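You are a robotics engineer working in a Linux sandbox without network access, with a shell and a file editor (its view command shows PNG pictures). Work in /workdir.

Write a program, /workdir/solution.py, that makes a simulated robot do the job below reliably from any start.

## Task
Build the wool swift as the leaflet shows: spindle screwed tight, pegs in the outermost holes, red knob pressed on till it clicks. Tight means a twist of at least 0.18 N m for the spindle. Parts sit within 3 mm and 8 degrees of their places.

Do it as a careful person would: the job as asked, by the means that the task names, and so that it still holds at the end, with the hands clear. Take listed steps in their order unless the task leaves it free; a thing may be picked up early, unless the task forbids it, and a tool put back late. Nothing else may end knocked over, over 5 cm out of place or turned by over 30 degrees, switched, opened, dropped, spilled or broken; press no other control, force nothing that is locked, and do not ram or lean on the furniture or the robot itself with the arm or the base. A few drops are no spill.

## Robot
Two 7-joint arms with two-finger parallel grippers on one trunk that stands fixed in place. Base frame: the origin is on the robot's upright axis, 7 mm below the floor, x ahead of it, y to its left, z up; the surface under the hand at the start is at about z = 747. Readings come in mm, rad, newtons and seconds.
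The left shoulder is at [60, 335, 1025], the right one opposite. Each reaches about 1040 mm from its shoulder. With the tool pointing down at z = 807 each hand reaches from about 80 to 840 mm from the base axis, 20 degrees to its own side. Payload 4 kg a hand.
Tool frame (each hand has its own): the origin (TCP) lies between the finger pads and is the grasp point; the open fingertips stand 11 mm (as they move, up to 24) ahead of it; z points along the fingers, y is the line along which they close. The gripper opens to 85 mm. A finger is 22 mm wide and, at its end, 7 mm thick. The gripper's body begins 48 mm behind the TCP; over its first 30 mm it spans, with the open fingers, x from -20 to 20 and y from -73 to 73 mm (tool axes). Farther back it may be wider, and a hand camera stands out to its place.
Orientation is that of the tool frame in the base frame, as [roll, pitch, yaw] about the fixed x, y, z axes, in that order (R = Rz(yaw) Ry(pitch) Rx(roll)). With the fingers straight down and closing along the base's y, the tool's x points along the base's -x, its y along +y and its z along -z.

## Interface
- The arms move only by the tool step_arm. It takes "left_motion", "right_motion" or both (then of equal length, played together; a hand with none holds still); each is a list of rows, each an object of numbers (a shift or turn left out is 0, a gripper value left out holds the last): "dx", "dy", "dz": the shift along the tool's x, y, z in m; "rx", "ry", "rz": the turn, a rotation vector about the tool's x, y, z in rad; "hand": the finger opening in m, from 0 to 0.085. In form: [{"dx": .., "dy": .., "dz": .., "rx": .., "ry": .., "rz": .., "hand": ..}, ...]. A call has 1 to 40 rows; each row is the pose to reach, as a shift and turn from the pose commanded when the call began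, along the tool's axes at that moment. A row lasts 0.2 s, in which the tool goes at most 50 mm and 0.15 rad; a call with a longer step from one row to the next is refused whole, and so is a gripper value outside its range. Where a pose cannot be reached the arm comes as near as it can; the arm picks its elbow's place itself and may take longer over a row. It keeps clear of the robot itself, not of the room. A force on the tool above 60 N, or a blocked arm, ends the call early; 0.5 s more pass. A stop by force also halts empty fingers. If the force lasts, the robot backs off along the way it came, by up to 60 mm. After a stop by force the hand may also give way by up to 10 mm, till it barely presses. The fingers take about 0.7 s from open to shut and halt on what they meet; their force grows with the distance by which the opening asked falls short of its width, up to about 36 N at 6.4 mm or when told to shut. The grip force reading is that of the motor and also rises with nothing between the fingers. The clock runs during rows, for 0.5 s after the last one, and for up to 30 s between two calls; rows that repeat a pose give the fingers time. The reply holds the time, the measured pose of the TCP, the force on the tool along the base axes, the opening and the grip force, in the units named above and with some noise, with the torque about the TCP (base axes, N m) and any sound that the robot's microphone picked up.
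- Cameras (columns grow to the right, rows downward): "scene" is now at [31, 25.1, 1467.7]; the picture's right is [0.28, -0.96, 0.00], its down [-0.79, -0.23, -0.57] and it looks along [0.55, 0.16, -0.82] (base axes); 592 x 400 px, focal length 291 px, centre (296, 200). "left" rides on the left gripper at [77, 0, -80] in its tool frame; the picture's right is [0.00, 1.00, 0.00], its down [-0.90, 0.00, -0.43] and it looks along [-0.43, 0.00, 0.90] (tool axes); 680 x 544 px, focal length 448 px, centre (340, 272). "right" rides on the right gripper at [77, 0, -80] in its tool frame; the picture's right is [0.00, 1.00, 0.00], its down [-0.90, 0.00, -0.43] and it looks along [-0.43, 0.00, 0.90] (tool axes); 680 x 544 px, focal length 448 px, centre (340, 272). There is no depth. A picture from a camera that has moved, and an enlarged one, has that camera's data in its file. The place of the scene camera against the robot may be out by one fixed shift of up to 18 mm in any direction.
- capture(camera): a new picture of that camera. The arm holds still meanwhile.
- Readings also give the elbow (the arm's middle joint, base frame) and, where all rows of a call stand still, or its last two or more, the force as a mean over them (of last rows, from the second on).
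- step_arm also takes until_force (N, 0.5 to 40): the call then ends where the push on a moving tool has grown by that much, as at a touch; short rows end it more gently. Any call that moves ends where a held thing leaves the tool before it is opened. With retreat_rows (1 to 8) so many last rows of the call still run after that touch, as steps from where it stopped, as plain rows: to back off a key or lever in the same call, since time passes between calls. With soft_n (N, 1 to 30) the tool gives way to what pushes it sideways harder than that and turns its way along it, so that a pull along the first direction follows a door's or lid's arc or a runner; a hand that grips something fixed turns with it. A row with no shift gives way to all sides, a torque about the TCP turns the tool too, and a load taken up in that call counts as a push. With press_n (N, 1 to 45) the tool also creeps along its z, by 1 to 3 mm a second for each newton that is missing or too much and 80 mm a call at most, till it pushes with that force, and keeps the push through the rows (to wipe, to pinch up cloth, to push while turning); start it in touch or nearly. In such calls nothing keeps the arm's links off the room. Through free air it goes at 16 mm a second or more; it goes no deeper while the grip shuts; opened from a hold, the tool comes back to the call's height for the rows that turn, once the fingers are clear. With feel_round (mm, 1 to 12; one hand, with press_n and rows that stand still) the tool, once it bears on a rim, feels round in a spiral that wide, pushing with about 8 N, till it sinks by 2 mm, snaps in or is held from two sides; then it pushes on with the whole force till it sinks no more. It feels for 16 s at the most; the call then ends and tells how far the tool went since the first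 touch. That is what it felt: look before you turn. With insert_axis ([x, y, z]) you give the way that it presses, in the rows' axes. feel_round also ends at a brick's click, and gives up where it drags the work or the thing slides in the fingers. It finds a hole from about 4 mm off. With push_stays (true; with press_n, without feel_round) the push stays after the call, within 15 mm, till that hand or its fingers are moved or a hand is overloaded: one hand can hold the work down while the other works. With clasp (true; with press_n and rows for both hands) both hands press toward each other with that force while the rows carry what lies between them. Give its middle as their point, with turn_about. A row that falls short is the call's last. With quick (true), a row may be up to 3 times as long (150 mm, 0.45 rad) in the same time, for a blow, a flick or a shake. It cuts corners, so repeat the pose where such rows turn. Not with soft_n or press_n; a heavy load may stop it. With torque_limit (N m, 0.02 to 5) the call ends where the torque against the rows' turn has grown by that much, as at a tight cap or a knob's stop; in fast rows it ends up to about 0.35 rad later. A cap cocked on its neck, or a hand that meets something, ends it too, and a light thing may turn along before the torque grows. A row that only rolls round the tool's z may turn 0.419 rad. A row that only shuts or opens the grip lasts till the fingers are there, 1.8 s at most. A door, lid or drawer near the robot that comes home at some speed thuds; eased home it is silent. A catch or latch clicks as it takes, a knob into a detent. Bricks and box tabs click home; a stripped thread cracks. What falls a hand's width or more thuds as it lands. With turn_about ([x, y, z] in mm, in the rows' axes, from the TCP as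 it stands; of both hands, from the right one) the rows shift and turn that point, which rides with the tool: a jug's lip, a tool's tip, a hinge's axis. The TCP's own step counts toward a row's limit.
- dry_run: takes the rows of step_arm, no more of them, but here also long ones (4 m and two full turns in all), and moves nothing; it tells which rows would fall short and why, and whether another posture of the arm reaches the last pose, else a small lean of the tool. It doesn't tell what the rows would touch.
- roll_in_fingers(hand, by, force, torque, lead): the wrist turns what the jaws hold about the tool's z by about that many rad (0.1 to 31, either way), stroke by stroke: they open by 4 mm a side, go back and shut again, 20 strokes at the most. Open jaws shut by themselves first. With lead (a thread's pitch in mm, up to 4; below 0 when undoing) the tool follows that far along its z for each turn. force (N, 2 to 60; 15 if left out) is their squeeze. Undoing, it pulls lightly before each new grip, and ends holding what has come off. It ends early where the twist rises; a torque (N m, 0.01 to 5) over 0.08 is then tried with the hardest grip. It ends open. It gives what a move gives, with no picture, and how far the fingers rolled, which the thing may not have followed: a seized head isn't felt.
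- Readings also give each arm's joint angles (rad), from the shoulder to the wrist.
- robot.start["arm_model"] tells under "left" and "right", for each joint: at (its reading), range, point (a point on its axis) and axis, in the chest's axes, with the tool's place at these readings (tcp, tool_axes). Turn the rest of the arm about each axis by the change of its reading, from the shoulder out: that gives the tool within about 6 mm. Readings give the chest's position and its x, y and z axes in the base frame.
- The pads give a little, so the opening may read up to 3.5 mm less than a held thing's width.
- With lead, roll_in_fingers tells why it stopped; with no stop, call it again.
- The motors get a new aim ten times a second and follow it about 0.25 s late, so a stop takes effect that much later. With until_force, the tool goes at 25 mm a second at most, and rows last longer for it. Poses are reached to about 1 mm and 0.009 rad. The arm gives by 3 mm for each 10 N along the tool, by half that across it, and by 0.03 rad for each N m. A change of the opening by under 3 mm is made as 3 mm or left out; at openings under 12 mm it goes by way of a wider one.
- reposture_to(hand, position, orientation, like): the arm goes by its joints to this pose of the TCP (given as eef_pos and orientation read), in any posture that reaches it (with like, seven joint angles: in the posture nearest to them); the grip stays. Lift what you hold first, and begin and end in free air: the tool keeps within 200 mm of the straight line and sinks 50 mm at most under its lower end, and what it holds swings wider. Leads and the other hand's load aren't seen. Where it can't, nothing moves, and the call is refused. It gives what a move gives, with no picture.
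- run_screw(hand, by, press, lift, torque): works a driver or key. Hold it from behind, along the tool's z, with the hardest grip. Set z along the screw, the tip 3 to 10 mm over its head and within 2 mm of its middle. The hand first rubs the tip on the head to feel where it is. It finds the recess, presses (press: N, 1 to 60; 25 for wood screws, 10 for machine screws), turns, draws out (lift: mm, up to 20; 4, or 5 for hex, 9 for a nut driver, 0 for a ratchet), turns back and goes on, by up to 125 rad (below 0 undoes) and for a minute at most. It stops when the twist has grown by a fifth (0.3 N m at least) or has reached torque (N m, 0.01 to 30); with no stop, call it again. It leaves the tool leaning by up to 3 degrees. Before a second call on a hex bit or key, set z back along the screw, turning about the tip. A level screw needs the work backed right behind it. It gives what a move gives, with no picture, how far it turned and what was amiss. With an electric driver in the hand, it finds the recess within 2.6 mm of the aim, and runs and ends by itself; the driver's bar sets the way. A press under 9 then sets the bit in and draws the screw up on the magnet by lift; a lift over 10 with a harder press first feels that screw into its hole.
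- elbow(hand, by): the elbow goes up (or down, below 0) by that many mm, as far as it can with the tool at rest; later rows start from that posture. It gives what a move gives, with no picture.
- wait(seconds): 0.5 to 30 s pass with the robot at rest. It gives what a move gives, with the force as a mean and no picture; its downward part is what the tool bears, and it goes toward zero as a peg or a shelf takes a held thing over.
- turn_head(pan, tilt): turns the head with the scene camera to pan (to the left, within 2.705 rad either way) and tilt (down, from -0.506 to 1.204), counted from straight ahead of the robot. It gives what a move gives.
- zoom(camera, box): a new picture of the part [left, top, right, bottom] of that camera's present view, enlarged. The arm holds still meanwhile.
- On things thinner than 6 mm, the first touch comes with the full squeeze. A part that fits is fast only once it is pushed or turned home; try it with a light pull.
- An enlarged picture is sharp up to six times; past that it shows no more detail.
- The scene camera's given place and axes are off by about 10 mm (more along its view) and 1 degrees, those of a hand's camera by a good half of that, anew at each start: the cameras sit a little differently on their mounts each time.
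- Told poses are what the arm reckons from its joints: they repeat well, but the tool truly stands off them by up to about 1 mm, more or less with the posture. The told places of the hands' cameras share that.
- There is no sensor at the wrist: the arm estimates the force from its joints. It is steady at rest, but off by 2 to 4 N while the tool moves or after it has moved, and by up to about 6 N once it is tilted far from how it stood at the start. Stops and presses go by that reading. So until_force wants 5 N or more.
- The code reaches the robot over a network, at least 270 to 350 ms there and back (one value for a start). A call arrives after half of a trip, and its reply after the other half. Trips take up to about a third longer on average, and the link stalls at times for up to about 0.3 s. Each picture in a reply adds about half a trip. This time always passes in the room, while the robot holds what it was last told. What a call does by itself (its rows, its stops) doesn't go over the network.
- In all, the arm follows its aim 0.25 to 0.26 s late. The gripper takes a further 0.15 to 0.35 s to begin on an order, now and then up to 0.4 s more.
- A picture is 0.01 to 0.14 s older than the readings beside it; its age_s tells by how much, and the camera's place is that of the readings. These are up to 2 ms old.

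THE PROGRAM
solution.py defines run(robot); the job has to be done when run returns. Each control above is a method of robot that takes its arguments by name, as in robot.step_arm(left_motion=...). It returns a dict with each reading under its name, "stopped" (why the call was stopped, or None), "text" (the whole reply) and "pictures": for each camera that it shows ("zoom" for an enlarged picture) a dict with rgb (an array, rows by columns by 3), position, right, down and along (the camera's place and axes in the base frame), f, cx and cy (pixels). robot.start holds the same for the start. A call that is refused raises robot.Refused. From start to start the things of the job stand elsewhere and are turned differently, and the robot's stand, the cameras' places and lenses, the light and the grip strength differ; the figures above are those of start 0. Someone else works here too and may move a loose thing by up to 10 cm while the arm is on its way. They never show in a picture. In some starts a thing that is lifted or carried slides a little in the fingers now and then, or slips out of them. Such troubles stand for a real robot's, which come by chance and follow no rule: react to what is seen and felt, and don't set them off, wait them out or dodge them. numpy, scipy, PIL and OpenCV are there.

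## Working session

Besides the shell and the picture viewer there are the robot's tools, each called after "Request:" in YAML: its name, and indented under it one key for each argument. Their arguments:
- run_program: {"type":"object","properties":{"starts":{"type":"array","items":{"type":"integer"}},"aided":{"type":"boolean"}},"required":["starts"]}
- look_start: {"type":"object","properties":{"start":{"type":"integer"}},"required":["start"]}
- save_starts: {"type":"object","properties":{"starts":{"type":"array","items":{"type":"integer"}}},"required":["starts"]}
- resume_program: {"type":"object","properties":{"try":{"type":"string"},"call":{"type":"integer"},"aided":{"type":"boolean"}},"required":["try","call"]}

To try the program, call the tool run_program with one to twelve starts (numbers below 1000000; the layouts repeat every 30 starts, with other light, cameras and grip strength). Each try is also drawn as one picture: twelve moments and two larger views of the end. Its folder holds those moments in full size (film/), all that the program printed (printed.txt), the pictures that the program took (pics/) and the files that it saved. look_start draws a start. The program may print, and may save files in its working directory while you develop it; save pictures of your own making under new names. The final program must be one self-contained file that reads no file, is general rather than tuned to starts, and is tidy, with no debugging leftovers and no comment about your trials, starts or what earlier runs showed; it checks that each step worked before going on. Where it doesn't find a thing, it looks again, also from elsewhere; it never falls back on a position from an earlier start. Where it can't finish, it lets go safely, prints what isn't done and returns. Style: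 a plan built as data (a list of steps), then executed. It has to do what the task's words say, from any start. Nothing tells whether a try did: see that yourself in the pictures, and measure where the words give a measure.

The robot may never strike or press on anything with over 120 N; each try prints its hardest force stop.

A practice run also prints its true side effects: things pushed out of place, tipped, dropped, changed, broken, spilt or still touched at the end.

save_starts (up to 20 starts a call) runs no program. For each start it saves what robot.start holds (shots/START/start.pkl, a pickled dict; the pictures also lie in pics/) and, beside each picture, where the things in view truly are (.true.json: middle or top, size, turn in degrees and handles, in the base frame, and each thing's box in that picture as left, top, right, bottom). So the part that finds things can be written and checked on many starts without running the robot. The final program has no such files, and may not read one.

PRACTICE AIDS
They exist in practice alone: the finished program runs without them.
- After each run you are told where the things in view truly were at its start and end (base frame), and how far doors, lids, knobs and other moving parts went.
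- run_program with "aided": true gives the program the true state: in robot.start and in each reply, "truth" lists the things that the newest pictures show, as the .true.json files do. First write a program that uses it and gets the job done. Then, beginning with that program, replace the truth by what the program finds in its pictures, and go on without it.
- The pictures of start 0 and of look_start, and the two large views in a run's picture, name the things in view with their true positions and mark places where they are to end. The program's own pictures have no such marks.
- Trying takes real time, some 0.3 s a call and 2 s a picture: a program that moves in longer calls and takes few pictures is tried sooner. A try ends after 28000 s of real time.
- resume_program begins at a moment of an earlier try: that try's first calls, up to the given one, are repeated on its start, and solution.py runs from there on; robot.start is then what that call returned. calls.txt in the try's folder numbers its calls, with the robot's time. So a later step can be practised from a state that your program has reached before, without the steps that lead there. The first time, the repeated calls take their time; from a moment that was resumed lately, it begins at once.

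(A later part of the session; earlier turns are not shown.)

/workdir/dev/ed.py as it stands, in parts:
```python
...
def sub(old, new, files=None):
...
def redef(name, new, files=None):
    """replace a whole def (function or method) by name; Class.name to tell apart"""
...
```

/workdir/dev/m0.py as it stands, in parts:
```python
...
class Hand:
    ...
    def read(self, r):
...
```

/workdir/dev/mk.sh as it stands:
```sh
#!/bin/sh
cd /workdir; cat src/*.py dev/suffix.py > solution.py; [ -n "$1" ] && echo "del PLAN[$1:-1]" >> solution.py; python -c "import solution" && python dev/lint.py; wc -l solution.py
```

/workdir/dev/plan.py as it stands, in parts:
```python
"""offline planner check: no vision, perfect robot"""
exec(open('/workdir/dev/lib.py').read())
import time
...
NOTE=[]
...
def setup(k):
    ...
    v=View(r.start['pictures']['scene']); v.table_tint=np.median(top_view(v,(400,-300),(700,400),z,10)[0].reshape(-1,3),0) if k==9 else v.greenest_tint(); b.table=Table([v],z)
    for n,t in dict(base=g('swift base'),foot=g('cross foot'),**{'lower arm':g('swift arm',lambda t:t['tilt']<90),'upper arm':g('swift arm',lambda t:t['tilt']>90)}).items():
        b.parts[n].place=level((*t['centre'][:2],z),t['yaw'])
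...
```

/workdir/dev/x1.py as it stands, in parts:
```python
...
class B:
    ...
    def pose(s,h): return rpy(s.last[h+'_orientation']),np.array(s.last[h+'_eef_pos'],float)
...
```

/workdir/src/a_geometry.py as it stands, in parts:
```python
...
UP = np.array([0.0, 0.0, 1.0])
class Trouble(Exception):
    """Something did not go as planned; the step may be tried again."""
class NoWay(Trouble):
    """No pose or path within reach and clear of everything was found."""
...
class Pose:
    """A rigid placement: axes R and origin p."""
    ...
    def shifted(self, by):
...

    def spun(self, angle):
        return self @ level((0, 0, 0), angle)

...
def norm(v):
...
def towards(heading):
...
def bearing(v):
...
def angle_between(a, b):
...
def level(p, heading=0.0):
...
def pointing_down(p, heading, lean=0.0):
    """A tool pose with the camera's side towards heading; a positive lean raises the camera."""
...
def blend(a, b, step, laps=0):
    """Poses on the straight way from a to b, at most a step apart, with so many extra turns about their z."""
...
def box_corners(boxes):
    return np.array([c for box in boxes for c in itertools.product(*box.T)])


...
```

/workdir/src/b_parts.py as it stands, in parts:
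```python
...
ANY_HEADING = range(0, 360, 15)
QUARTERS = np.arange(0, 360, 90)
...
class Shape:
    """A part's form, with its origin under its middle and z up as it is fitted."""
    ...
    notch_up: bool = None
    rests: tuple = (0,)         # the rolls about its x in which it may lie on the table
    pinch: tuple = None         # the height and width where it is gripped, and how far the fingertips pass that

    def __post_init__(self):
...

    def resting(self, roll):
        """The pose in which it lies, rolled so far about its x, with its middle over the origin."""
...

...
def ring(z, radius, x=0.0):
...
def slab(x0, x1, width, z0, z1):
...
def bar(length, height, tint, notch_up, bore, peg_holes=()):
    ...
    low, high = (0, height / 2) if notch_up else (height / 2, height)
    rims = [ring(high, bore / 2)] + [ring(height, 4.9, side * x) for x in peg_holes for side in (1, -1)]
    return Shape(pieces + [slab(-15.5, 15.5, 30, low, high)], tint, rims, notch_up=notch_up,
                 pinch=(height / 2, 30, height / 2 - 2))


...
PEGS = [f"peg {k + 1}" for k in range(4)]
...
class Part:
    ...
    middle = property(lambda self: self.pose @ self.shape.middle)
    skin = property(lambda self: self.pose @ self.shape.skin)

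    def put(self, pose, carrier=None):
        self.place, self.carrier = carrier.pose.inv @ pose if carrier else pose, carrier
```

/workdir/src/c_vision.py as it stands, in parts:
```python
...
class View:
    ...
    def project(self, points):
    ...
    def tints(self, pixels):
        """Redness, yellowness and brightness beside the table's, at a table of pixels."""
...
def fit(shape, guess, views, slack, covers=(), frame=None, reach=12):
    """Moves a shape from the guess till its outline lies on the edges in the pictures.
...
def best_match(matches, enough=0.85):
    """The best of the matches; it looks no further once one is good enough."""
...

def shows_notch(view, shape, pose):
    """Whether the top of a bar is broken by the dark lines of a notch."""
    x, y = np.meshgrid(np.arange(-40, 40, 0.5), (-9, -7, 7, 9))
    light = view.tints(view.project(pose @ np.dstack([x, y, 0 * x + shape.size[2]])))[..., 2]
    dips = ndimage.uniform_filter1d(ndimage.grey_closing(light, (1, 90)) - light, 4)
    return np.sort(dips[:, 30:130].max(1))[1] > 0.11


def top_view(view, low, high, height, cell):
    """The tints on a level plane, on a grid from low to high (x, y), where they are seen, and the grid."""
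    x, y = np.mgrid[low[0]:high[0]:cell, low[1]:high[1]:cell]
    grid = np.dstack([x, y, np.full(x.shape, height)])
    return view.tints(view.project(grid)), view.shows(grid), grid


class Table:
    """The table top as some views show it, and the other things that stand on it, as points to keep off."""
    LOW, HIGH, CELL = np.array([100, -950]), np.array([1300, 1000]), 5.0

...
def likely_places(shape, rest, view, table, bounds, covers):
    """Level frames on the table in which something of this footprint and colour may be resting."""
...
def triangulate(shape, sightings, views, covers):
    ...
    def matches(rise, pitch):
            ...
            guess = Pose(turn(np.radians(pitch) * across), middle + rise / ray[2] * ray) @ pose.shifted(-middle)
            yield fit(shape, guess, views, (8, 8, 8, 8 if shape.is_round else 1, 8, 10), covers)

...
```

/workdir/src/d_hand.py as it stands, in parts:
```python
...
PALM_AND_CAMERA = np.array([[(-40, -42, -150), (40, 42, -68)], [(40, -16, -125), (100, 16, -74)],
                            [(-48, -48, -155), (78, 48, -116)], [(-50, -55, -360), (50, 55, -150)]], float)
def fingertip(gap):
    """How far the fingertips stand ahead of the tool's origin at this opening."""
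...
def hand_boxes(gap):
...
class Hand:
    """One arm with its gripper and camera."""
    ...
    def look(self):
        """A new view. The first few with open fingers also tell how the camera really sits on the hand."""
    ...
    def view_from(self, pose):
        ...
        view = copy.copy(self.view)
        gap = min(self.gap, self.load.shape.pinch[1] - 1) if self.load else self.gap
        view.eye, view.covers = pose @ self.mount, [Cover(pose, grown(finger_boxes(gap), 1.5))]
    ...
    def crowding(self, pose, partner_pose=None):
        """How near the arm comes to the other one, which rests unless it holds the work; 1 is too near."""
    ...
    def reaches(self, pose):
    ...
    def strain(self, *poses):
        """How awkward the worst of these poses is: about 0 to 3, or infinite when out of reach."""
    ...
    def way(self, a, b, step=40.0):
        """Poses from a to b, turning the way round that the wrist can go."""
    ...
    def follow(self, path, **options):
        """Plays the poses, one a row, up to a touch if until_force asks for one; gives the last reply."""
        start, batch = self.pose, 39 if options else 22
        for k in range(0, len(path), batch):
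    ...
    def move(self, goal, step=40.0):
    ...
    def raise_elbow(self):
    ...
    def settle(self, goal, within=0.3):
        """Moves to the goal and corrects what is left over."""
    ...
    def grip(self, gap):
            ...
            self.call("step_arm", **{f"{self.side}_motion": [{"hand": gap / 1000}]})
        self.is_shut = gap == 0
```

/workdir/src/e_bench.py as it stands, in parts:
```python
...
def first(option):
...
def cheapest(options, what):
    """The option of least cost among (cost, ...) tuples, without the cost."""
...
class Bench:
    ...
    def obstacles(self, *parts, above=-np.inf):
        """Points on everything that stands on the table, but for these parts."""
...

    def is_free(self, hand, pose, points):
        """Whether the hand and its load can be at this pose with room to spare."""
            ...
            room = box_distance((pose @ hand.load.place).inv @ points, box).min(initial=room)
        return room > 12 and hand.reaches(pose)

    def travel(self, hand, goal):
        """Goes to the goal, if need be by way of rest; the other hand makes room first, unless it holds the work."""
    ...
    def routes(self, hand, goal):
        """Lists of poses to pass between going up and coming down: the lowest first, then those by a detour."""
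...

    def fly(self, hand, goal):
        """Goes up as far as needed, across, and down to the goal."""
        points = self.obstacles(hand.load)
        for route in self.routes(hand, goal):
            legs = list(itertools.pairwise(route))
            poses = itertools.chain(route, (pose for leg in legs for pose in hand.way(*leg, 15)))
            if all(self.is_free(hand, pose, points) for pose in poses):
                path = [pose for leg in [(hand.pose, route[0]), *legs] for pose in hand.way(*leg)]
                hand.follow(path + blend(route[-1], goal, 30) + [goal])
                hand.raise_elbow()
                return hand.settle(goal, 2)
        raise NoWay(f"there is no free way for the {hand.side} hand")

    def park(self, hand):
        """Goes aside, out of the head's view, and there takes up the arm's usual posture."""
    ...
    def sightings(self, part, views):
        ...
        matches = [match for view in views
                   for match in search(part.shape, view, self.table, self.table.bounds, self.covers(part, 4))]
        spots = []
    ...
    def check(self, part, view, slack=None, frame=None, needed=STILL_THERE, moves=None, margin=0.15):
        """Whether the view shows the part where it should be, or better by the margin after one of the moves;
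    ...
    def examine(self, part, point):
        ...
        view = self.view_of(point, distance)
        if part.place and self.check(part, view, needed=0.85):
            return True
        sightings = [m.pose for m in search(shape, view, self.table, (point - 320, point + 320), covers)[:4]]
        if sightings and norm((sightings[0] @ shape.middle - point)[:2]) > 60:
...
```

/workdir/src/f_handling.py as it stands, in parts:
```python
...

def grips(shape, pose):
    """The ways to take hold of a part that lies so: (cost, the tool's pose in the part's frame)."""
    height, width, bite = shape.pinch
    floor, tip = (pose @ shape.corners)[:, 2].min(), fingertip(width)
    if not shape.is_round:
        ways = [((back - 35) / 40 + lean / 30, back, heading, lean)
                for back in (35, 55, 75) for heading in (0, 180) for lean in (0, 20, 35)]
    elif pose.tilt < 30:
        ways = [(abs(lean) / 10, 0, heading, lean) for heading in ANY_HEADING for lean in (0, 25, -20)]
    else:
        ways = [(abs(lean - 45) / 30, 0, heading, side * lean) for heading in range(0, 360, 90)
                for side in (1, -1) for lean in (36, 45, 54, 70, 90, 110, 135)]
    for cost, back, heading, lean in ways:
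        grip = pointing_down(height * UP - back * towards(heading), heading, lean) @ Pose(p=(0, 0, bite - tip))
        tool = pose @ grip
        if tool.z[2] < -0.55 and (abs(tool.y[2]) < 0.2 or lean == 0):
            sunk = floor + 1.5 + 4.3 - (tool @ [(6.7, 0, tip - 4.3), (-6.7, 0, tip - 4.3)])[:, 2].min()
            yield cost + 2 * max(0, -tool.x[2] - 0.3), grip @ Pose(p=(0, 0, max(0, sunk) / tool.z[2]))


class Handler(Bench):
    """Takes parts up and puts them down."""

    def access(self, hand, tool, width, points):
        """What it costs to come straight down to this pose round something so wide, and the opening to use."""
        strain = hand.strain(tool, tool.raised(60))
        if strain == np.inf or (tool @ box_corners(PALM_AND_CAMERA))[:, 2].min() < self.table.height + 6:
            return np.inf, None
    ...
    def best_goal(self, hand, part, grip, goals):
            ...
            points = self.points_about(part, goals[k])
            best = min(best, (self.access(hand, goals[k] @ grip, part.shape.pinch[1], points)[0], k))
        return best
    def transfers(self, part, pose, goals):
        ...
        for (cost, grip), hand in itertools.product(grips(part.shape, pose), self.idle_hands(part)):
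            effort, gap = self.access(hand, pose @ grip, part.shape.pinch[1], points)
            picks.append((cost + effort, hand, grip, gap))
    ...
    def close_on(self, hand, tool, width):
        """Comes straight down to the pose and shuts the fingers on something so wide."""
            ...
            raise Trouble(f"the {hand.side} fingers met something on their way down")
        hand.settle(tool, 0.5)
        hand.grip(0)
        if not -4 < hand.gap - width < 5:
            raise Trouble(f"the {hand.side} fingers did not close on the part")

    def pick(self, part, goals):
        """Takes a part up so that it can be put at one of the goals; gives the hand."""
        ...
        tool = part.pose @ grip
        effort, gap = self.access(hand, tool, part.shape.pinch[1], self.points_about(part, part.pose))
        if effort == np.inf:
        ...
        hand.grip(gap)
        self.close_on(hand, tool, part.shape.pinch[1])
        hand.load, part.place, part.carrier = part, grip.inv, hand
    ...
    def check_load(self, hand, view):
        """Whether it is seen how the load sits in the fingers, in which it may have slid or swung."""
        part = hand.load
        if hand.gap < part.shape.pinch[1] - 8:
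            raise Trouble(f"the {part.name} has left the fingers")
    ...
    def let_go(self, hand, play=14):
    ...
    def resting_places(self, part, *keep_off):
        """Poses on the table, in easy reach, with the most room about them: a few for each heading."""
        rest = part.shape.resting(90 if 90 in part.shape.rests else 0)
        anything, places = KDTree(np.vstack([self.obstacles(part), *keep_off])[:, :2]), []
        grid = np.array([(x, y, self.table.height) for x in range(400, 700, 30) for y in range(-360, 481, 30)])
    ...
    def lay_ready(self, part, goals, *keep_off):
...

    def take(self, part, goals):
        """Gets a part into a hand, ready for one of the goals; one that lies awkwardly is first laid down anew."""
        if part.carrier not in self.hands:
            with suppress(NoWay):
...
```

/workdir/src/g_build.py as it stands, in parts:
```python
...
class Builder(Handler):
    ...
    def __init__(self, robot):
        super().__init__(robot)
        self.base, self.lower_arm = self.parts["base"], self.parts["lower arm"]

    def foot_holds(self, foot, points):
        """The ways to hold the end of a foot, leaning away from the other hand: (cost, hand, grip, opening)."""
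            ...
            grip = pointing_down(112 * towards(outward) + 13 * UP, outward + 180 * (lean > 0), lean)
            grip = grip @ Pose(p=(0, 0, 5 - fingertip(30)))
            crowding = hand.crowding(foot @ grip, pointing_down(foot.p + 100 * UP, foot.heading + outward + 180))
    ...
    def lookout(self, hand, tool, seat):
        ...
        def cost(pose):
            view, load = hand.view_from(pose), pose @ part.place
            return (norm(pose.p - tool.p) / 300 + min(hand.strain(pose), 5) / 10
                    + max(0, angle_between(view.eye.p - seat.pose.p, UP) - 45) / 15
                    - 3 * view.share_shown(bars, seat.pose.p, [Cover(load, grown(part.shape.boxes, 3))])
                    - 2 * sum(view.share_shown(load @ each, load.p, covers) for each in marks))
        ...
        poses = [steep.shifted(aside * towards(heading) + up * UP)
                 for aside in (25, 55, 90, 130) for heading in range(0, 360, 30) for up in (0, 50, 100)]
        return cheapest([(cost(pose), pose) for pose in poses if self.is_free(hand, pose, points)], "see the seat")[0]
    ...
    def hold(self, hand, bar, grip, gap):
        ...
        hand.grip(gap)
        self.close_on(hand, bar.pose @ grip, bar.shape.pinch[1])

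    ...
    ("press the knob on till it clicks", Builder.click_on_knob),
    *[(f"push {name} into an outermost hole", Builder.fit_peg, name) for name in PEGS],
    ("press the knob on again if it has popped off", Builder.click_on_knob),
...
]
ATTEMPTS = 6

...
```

View /workdir/tmp/m.png

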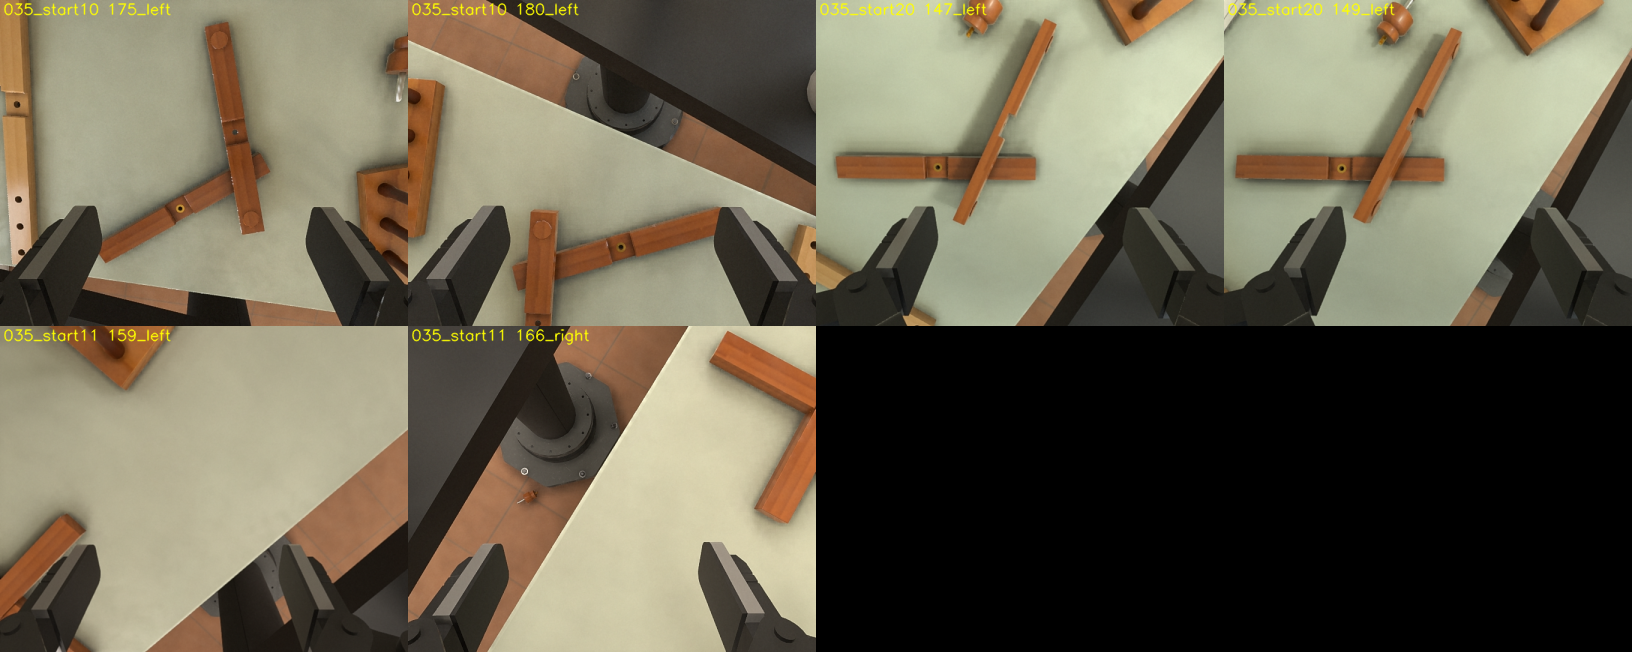

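```bash
cd /workdir && cat > tmp/e.py <<'E'
import sys; sys.path.insert(0,'/workdir/dev')
from ed import *
# --- shapes
sub('''    rims = [ring(high, bore / 2)] + [ring(height, 4.9, side * x) for x in peg_holes for side in (1, -1)]
    return Shape(pieces + [slab(-15.5, 15.5, 30, low, high)], tint, rims, notch_up=notch_up,
                 pinch=(height / 2, 30, height / 2 - 2))
''','''    rims = [ring(high, bore / 2)] + [ring(height, 4.9, side * x) for x in peg_holes for side in (1, -1)]
    return Shape(pieces + [slab(-15.5, 15.5, 30, low, high)], tint, rims, notch_up=notch_up, rests=(0, 90, 180))
''')
sub('''in which it may lie on the table
    pinch: tuple = None         # the height and width where it is gripped, and how far the fingertips pass that
''','''in which it may lie on the table, the usual one first
    pinch: tuple = None         # the height and width where a round one is gripped, and how far the fingertips pass
''')
sub('''    def resting(self, roll):''','''    def width(self, grip):
        """How wide it is between the fingers of a tool that stands so in its frame."""
        return self.pinch[1] if self.is_round else abs(grip.y) @ self.size

    def resting(self, roll):''')
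sub('''    skin = property(lambda self: self.pose @ self.shape.skin)
''','''    skin = property(lambda self: self.pose @ self.shape.skin)
    held_width = property(lambda self: self.shape.width(self.place.inv))
''')
sub('self.load.shape.pinch[1] - 1)','self.load.held_width - 1)')
# --- seeing
redef('shows_notch','''
def shows_notch(view, shape, pose):
    """Whether the upper face of a bar is broken by the dark lines of a notch."""
    x, y = np.meshgrid(np.arange(-40, 40, 0.5), (-9, -7, 7, 9))
    light = view.tints(view.project(pose @ np.dstack([x, y, 0 * x + shape.size[2] * (pose.tilt < 90)])))[..., 2]
    dips = ndimage.uniform_filter1d(ndimage.grey_closing(light, (1, 90)) - light, 4)
    return np.sort(dips[:, 30:130].max(1))[1] > 0.11


def recognise(shape, guess, views, slack, covers):
    """A fit in which the notch counts too, since a bar's outline is much the same either way up."""
    match = fit(shape, guess, views, slack, covers)
    if shape.notch_up is not None and abs(match.pose.z[2]) > 0.7:
        is_up = shape.notch_up == (match.pose.tilt < 90)
        if all(shows_notch(view, shape, match.pose) != is_up for view in views):
            match.support *= 0.4
    return match
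''')
redef('search','''
def search(part, view, table, bounds, covers):
    """Matches of a loose part that lies somewhere on the table in this picture, the best first."""
    shape, matches = part.shape, []
    for roll in shape.rests if part.place else shape.rests[:1]:
        rest = shape.resting(roll)
        slack = (8, 8, 1, 6 if roll == 90 else 0, 0, 15) if shape.is_round else (8, 8, 15, 0, 3, 4)
        slides = [Pose(p=(x, 0, 0)) for x in ((0,) if shape.is_round else (0, 20, -20, 40, -40))]
        for place in likely_places(shape, rest, view, table, bounds, covers):
            for guess in [place.spun(end) @ rest for end in ((0, 180) if roll == 90 else (0,))]:
                matches.append(best_match(recognise(shape, guess @ slide, [view], slack, covers) for slide in slides))
    return sorted(matches, key=lambda match: -match.support)
''')
sub('yield fit(shape, guess, views, (8, 8, 8, 8 if shape.is_round else 1, 8, 10), covers)','yield recognise(shape, guess, views, (8, 8, 8, 8 if shape.is_round else 3, 8, 10), covers)')
sub('search(part.shape, view, self.table, self.table.bounds','search(part, view, self.table, self.table.bounds')
sub('search(shape, view, self.table, (point - 320, point + 320), covers)[:4]]','search(part, view, self.table, (point - 320, point + 320), covers)[:6]]')
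sub('''        if part.place and self.check(part, view, needed=0.85):''','''        if part.place and part.skin[:, 2].min() < self.table.height + 4 and self.check(part, view, needed=0.85):''')
# --- carrying
sub('start, batch = self.pose, 39 if options else 22','start, batch = self.pose, 39 if options or self.load else 22')
redef('fly','''
    def fly(self, hand, goal):
        """Goes up no farther than needed, across, and down to the goal; with a load it goes gently."""
        points, step = self.obstacles(hand.load), 15 if hand.load else 40
        for route in self.routes(hand, goal):
            legs = list(itertools.pairwise(route))
            poses = itertools.chain(route, (pose for leg in legs for pose in hand.way(*leg, 15)))
            if all(self.is_free(hand, pose, points) for pose in poses):
                path = [pose for leg in [(hand.pose, route[0]), *legs] for pose in hand.way(*leg, step)]
                hand.follow(path + blend(route[-1], goal, min(step, 30)) + [goal])
                hand.raise_elbow()
                return hand.settle(goal, 2)
        raise NoWay(f"there is no free way for the {hand.side} hand")
''')
sub('''            return (norm(pose.p - tool.p) / 300 + min(hand.strain(pose), 5) / 10
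                    + max(0, angle_between(view.eye.p - seat.pose.p, UP) - 45) / 15
''','''            return (norm((pose.p - tool.p) / (300, 300, 60)) + min(hand.strain(pose), 5) / 10
                    + max(0, angle_between(view.eye.p - seat.pose.p, UP) - 50) / 15
''')
sub('for up in (0, 50, 100)]','for up in (0, 30, 80)]')
# --- grips
redef('grips','''
def grips(shape, pose):
    """The ways to take hold of a part that lies so: (cost, the tool's pose in the part's frame)."""
    if shape.is_round:
        rest, (height, width, bite) = Pose(), shape.pinch
    else:
        rest = max(map(shape.resting, QUARTERS), key=lambda rest: (pose @ rest.inv).z[2])
        _, width, height = np.ptp(rest @ shape.corners, axis=0) / (1, 1, 2)
        bite = min(height - 2, 7)
    floor, tip = (pose @ shape.corners)[:, 2].min(), fingertip(width)
    if not shape.is_round:
        ways = [((back - 35) / 40 + lean / 30, back, heading, lean)
                for back in (35, 55, 75) for heading in (0, 180) for lean in (0, 20, 35)]
    elif pose.tilt < 30:
        ways = [(abs(lean) / 10, 0, heading, lean) for heading in ANY_HEADING for lean in (0, 25, -20)]
    else:
        ways = [(abs(lean - 45) / 30, 0, bearing(pose.R[2]) + heading, side * lean) for heading in (0, 180)
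                for side in (1, -1) for lean in (36, 45, 54, 70, 90, 110, 135)]
        ways += [(3, 0, heading, side * 135) for heading in ANY_HEADING for side in (1, -1) if pose.tilt > 150]
    for cost, back, heading, lean in ways:
        grip = rest.inv @ pointing_down(height * UP - back * towards(heading), heading, lean).advanced(bite - tip)
        tool = pose @ grip
        if tool.z[2] < -0.55 and (abs(tool.y[2]) < 0.2 or lean == 0):
            sunk = floor + 1.5 + 4.3 - (tool @ [(6.7, 0, tip - 4.3), (-6.7, 0, tip - 4.3)])[:, 2].min()
            yield cost + 2 * max(0, -tool.x[2] - 0.3), grip.advanced(max(0, sunk) / tool.z[2])
''')
sub('''    def spun(self, angle):''','''    def advanced(self, by):
        return self.shifted(by * self.z)

    def spun(self, angle):''')
sub('''            grip = grip @ Pose(p=(0, 0, 5 - fingertip(30)))''','''            grip = grip.advanced(5 - fingertip(30))''')
sub('goals[k] @ grip, part.shape.pinch[1], points)','goals[k] @ grip, part.shape.width(grip), points)')
sub('pose @ grip, part.shape.pinch[1], points)','pose @ grip, part.shape.width(grip), points)')
sub('self.access(hand, tool, part.shape.pinch[1], self','self.access(hand, tool, part.shape.width(grip), self')
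sub('self.close_on(hand, tool, part.shape.pinch[1])','self.close_on(hand, tool, part.shape.width(grip))')
sub('hand.gap < part.shape.pinch[1] - 8','hand.gap < part.held_width - 8')
sub('bar.pose @ grip, bar.shape.pinch[1])','bar.pose @ grip, bar.shape.width(grip))')
sub('''        hand.settle(tool, 0.5)
        hand.grip(0)
        if not -4 < hand.gap - width < 5:
            raise Trouble(f"the {hand.side} fingers did not close on the part")
''','''        hand.settle(tool, 0.5)
        hand.grasp(width)
''')
sub('''        self.is_shut = gap == 0
''','''        self.is_shut = gap == 0

    def grasp(self, width):
        self.grip(0)
        if not -4 < self.gap - width < 5:
            raise Trouble(f"the {self.side} fingers did not close on the part")
''')
sub('''        rest = part.shape.resting(90 if 90 in part.shape.rests else 0)
''','''        lies = 90 * (90 in part.shape.rests) if part.shape.is_round else 90 * round(bearing(part.pose.R[2, :0:-1]) / 90)
        rest = part.shape.resting(lies)
''')
sub('''    def take(self, part, goals):
        """Gets a part into a hand, ready for one of the goals; one that lies awkwardly is first laid down anew."""
''','''    def hand_over(self, bar):
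        """Rights a bar that has fallen over, by passing it from one hand to the other."""
        roll = 45 * round(bar.pose.tilt / 90)
        offers = [level((470, y, self.table.height + up), heading) @ bar.shape.resting(side * roll) for side in (1, -1)
                  for y in (-40, 80) for up in (90, 140, 200) for heading in (0, 30, 150, 180, 210, 330)]
        giver = bar.carrier if bar.carrier in self.hands else self.pick(bar, offers)
        taker, points, held = giver.partner, self.obstacles(bar), bar.place.inv

        def options():
            for offer, (cost, grip) in itertools.product(offers, grips(bar.shape, Pose())):
                given, taken = offer @ held, offer @ grip
                if abs(grip.p[0] - held.p[0]) > 85 and taker.crowding(taken, given) < 0.92:
                    cost += giver.strain(given) + taker.strain(taken, taken.advanced(-70)) + offer.p[2] / 100
                    if cost < np.inf and self.is_free(giver, given, points) and self.is_free(taker, taken, points):
                        yield cost, given, grip

        given, grip = cheapest(options(), f"turn the {bar.name} over")
        self.travel(giver, given)
        self.check_load(giver, giver.look())
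        taker.grip(60)
        self.fly(taker, (bar.pose @ grip).advanced(-70))
        taker.move(bar.pose @ grip, 6)
        taker.grasp(bar.shape.width(grip))
        giver.load, taker.load, bar.place, bar.carrier = None, bar, grip.inv, taker
        giver.grip(60)
        giver.move(giver.pose.advanced(-80), 15)

    def take(self, part, goals):
        """Gets a part into a hand, ready for one of the goals; one that lies awkwardly is first laid down anew."""
        if not part.shape.is_round and part.pose.tilt > 40:
            self.hand_over(part)
''')
sub('''        return room > 12 and hand.reaches(pose)''','''        return room > 12 and hand.reaches(pose) and self.is_aloft(pose, hand.gap)''')
sub('''    def is_free(self, hand, pose, points):''','''    def is_aloft(self, pose, gap):
        """Whether a hand keeps off the table at this pose, but for its fingertips."""
        corners = box_corners(hand_boxes(gap))
        return (pose @ corners[corners[:, 2] < 0])[:, 2].min() > self.table.height + 5

    def is_free(self, hand, pose, points):''')
sub('''(tool @ box_corners(PALM_AND_CAMERA))[:, 2].min() < self.table.height + 6:''','''not self.is_aloft(tool, width):''')
sub('''    return np.array([c for box in boxes for c in itertools.product(*box.T)])''','''    return boxes[:, list(itertools.product((0, 1), repeat=3)), (0, 1, 2)].reshape(-1, 3)''')
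# --- pegs in the handiest order
redef('fit_peg','''
    def fit_peg(self):
        """The right hand pushes the handiest peg in while the left holds the other end of that arm."""
        waiting = [self.parts[name] for name in PEGS if name not in self.fitted_pegs]
        peg = min(waiting, key=lambda peg: (peg.carrier in (None, self.parts["block"]), peg.pose.tilt > 30))
        seats = self.seats(peg.name)
        holes = seats[::len(ANY_HEADING)]
        if not self.is_on(peg):
            taken = np.array([self.parts[name].pose.p for name in PEGS if name != peg.name])
            empty = [hole for hole in holes if norm(taken - hole.pose.p).min() > 20]
        else:
            empty = [hole for hole in holes if norm(peg.pose.p - hole.pose.p) < 20]
        hole = self.turn_arms(holes, empty)
        seats = [seat for seat in seats if norm(seat.pose.p - hole.pose.p) < 1]
        try:
            self.fit_part(peg.name, seats)
        except NoWay:
            self.let_go(self.left)
            self.lay_ready(peg, [seat.pose for seat in seats])
            raise
        self.let_go(self.left)
        self.fitted_pegs.append(peg.name)
''')
sub('''self.parts["base"], self.parts["lower arm"]
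''','''self.parts["base"], self.parts["lower arm"]
        self.fitted_pegs = []
''')
sub('Builder.fit_peg, name) for name','Builder.fit_peg) for name')
sub('ATTEMPTS = 6','ATTEMPTS = 8')
E
python tmp/e.py; sh dev/mk.sh
cat > tmp/h.py <<'E'
"""offline: bars fallen over"""
__name__='x'; exec(open('/workdir/dev/plan.py').read())
def job(a):
    k,name,roll=a; b=setup(k); NOTE.clear(); t0=time.process_time(); p=b.parts[name]; rng=np.random.default_rng(k)
    for title,step,*ar in PLAN[1:]:
        mine=name.split()[0] in title.split()[:4]
        if mine: p.put(level(p.pose.p,p.pose.heading+180*rng.integers(2))@p.shape.resting(roll))
        try: step(b,*ar)
        except Trouble as e: NOTE.append('FAIL %s'%e); break
        if mine: break
    return '%s cpu %.0f %s'%(a,time.process_time()-t0,[n for n in NOTE if 'lean' not in n and 'spindle' not in n])
Hand.grasp=lambda s,w:(setattr(s.robot,'width',w),s.grip(0))
for k in range(12): print(job((k,['foot','base','upper arm','lower arm'][k%4],[90,180,90][k%3])),flush=True)
E
export OMP_NUM_THREADS=1 OPENBLAS_NUM_THREADS=1; time python tmp/h.py
```

```text
1760 solution.py
(0, 'foot', 90) cpu 8 []
(1, 'base', 180) cpu 11 ['relay foot']
(2, 'upper arm', 90) cpu 16 ['relay foot']
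(3, 'lower arm', 90) cpu 12 []
(4, 'foot', 180) cpu 11 ['relay foot']
(5, 'base', 90) cpu 6 []
(6, 'upper arm', 90) cpu 15 ['FAIL there is no way to turn the upper arm over']
(7, 'lower arm', 180) cpu 13 []
(8, 'foot', 90) cpu 8 []
(9, 'base', 90) cpu 8 ['relay foot']
(10, 'upper arm', 180) cpu 15 []
(11, 'lower arm', 90) cpu 13 []
real	2m18.017s
user	2m17.596s
sys	0m0.190s
```

```bash
cd /workdir && ls && wc -l src/* dev/* && cat dev/mk.sh && cat dev/suffix.py
```

```text
dev
pics
runs
shots
solution.py
src
start0
tmp
   150 src/a_geometry.py
   114 src/b_parts.py
   322 src/c_vision.py
   212 src/d_hand.py
   246 src/e_bench.py
   215 src/f_handling.py
   392 src/g_build.py
    22 dev/ed.py
    56 dev/lib.py
    13 dev/lint.py
    81 dev/m0.py
     2 dev/mk.sh
    15 dev/mont.py
    93 dev/plan.py
     8 dev/show.py
   109 dev/suffix.py
     3 dev/tb.sh
     3 dev/tr.sh
    11 dev/truth.py
    39 dev/x0.py
    60 dev/x1.py
  2166 total
#!/bin/sh
cd /workdir; cat src/*.py dev/suffix.py > solution.py; [ -n "$1" ] && echo "del PLAN[$1:-1]" >> solution.py; python -c "import solution" && python dev/lint.py; wc -l solution.py


# ================= DEV ONLY =================
import pickle as _pk, time as _tm, traceback as _tb, os as _os
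np.set_printoptions(precision=1, suppress=True, linewidth=200)
_S = dict(n=0, t=0, k=0)
_LOG = None
def _log(*a):
    global _LOG
    _LOG = _LOG or open('trace.txt', 'w')
    print('%d %.0f' % (_S['n'], _S['t']), *a, file=_LOG, flush=True)
def _ps(p): return '%s h%.1f t%.1f' % (p.p, p.heading, min(p.tilt, 180 - p.tilt))
class _Robot:
    def __init__(s, r): s.r = r; s.start = r.start; s.Refused = r.Refused
    def __getattr__(s, name):
        def f(**kw):
            _S['n'] += 1
            rep = getattr(s.r, name)(**kw)
            _S['t'] = rep.get('time', _S['t'])
            if 'truth' in rep and name in ('capture', 'zoom'): _S['truth'] = rep['truth']
            side = 'left' if 'left_motion' in kw or kw.get('hand') == 'left' else 'right'
            if name in ('capture', 'zoom'): _S['pic'] = _S.get('pic', -1) + 1; return rep
            print(_S['n'], name, side[0], *np.round(np.degrees(rep[side + '_joint angles'])).astype(int), '|', *np.round(rep[side + '_eef_pos']).astype(int), '|', *np.round(rep[side + '_elbow']).astype(int), file=open('joints.txt', 'a'))
            ex = [l[:260] for l in rep['text'].split('\n') if not l.startswith(('time', 'left_', 'right_', 'chest', 'head', 'left joints', 'right joints'))]
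            ex = [l.replace('the force on the tool changed by as much as was asked', 'touch') for l in ex]
            o = {k: v for k, v in kw.items() if 'motion' not in k and k != 'insert_axis'}
            m = kw.get(side + '_motion', [{}])
            if o or ex or m[0].get('hand') == 0: _log('   ', name[:4], side[0], rep[side + '_eef_pos'], 'F', rep[side + '_ft_force'], 'g', rep[side + '_finger_gap'], o or '', ex or '')
            return rep
        return f
_fit0 = fit
def fit(shape, guess, view, slack, covers=(), frame=None, reach=12):
    m = _fit0(shape, guess, view, slack, covers, frame, reach)
    _S.setdefault('all', []).append(m)
    _S.setdefault('first', (guess, slack, covers, frame))
    if m.support >= _S.get('best', (Match(),))[0].support: _S['best'] = m, covers
    return m
def _wrap(cls, name, before=None, after=None):
    f = getattr(cls, name)
    def g(self, *a, **k):
        b = before(self, *a, **k) if before else None
        r = f(self, *a, **k)
        if after: after(self, b, r, *a, **k)
        return r
    setattr(cls, name, g)
def _draw(view, shape, m, covers, name):
    im = cv2.resize(np.clip((view.image ** (2 / 3))[..., ::-1], 0, 255).astype(np.uint8), None, fx=1.5, fy=1.5)
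    p, n, r = outline(shape, m.pose, view, covers)
    if len(p):
        o, c = find_edges(view, p, n, r, shape.tint, 2)
        for q, ok in zip(view.project(p), (abs(o) < 1.6) & (c > .25)):
            cv2.circle(im, tuple(np.round(((q + .5) * 1.5 - .5) * 8).astype(int)), 10, (0, 255, 0) if ok else (255, 0, 255), -1, cv2.LINE_AA, 3)
    cv2.imwrite('fit_%03d_%s.jpg' % (_S['n'], name.replace(' ', '')), im, [cv2.IMWRITE_JPEG_QUALITY, 80])
def _b_check(self, part, *a, **k): _S['all'] = []; _S.pop('best', None); _S.pop('first', None); return part.pose, part.place
def _a_check(self, b, r, part, view, *a, **k):
    m, cov = _S['best']; m = min(_S['all'], key=lambda x: norm(x.pose.p - part.pose.p)) if r else m; held = part.carrier in self.hands
    fr = part.carrier.pose if held else Pose()
    tr = ''
    T = [t for t in _S.get('truth', []) if norm(np.array(t['centre']) - m.pose @ part.shape.middle) < 30 and part.name.rstrip(' 1234').split()[-1] in t['name']]
    if T: tr = 'ERR %s' % min((m.pose @ part.shape.middle - t['centre'] for t in T), key=norm)
    _log('  see', part.name, 'HELD' if held else '', 'ok' if r else 'FAIL', '%.2f' % m.support, _ps(m.pose), 'd', (m.pose.p - b[0].p) @ fr.R, np.degrees(turn_vector(m.pose.R @ b[0].R.T)) @ fr.R, tr)
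    g, sl, cv, f0 = _S['first']; pp = lambda p: p and (p.R, p.p); cc = lambda cs: [(pp(c.pose), c.boxes, c.depth) for c in cs]
    _pk.dump(dict(n=_S['n'], step=_S.get('title'), pic=_S['pic'], name=part.name, crossed=part.shape is not KIT[part.name], held=held, eye=pp(view.eye), tint=view.table_tint, vcov=cc(view.covers), guess=pp(g), slack=sl,
                  covers=cc(cv), frame=pp(f0), truth=T, pose=pp(m.pose), support=m.support, carrier=getattr(part.carrier, 'name', None), tool=pp(view.covers[0].pose)), open('checks.pkl', 'ab'))
    if m.support < 0.8: _draw(view, part.shape, m, cov, part.name)
_wrap(Bench, 'check', _b_check, _a_check)
_wrap(Bench, 'examine', None, lambda s, b, r, part, point, *a, **k: _log(' examine', part.name, point, r, _ps(part.pose) if r else '', _true(part)))
_wrap(Handler, 'pick', lambda s, part, *a: _log(' pick', part.name), lambda s, b, r, part, *a: _log(' picked', r.side, _ps(r.pose), 'twist %.0f/%.0f' % (r.twist, r.posture(r.pose)[2])))
def _true(part):
    T = [t for t in _S.get('truth', []) if part.name.rstrip(' 1234').split()[-1] in t['name']]
    t = min(T, key=lambda t: norm(part.middle - t['centre']), default=None) if part.place else None
    return 'ERR %s yaw %.0f tilt %.0f' % (part.middle - t['centre'], t['yaw'], t['tilt']) if t else ''
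_wrap(Builder, 'insert', lambda s, hand, *a: _log(' insert', hand.load.name), lambda s, b, r, hand, *a: _log(' inserted', _ps(hand.pose), np.array(s.misfit(hand.load)[:2])))
_wrap(Builder, 'measure', None, lambda s, b, r, part, *a: _log(' MEASURE', part.name, np.array(s.misfit(part)[:2])))
_wrap(Builder, 'choose_site', None, lambda s, b, r: _log(' site', _ps(r[0]), [p.name for p in r[1]], 'table %.1f' % s.table.height, [len(h.mounts) for h in s.hands], s.head_error.p))
_wrap(Hand, 'lower', None, lambda s, b, r, *a, **k: _log('   short %.1f' % r))
_carry0 = carry_out
def _state(b):
    return dict(parts={k: (p.place and (p.place.R, p.place.p), getattr(p.carrier, 'name', None) or getattr(p.carrier, 'side', None)) for k, p in b.parts.items()},
                table=b.table and b.table.__dict__, head=(b.head_error.R, b.head_error.p), hands=[(h.mounts, h.table_tints, h.is_shut) for h in b.hands],
                poses=[(h.pose.R, h.pose.p, h.twist, h.gap) for h in b.hands])
def carry_out(builder, title, step, *arguments):
    _log('STEP', title, 'cpu %.0f' % _tm.process_time())
    _S['k'] += 1; _S['title'] = title
    if _S['k'] in (2,): _pk.dump(_state(builder), open('state%d.pkl' % _S['k'], 'wb'))
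    def st(*a):
        try: return step(*a)
        except Trouble as e: _log('TROUBLE', e); _pk.dump(_state(builder), open('trouble%d.pkl' % _S['n'], 'wb')); raise
    return _carry0(builder, title, st, *arguments)
FAULTS = []
_play0 = Hand.play
def _play(self, start, poses, **options):
    F = _S.get('fault')
    if F and self.load and self.load.name == F[0] and not options:
        F[1] -= len(poses)
        if F[1] < 0:
            _S['fault'] = None; _play0(self, start, poses[:max(1, len(poses) + F[1])])
            _log('FAULT drop', F[0], _ps(self.load.pose)); print('FAULT', F[0])
            self.call("step_arm", **{f"{self.side}_motion": [{"hand": (self.gap + 10) / 1000}] * 3 + [{"hand": 0}]})
            raise Trouble('injected slip')
    return _play0(self, start, poses, **options)
Hand.play = _play
_run0 = run
def run(robot):
    rng = np.random.default_rng(int(robot.start['left_eef_pos'][0] * 10 + robot.start['pictures']['scene']['rgb'].mean()))
    if FAULTS: _S['fault'] = [FAULTS[rng.integers(len(FAULTS))], rng.integers(3, 24)]
    try: _run0(_Robot(robot))
    except Exception: _log(_tb.format_exc()); print('CRASH', _tb.format_exc()[-100:])
    _log('END cpu %.0f' % _tm.process_time())
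```

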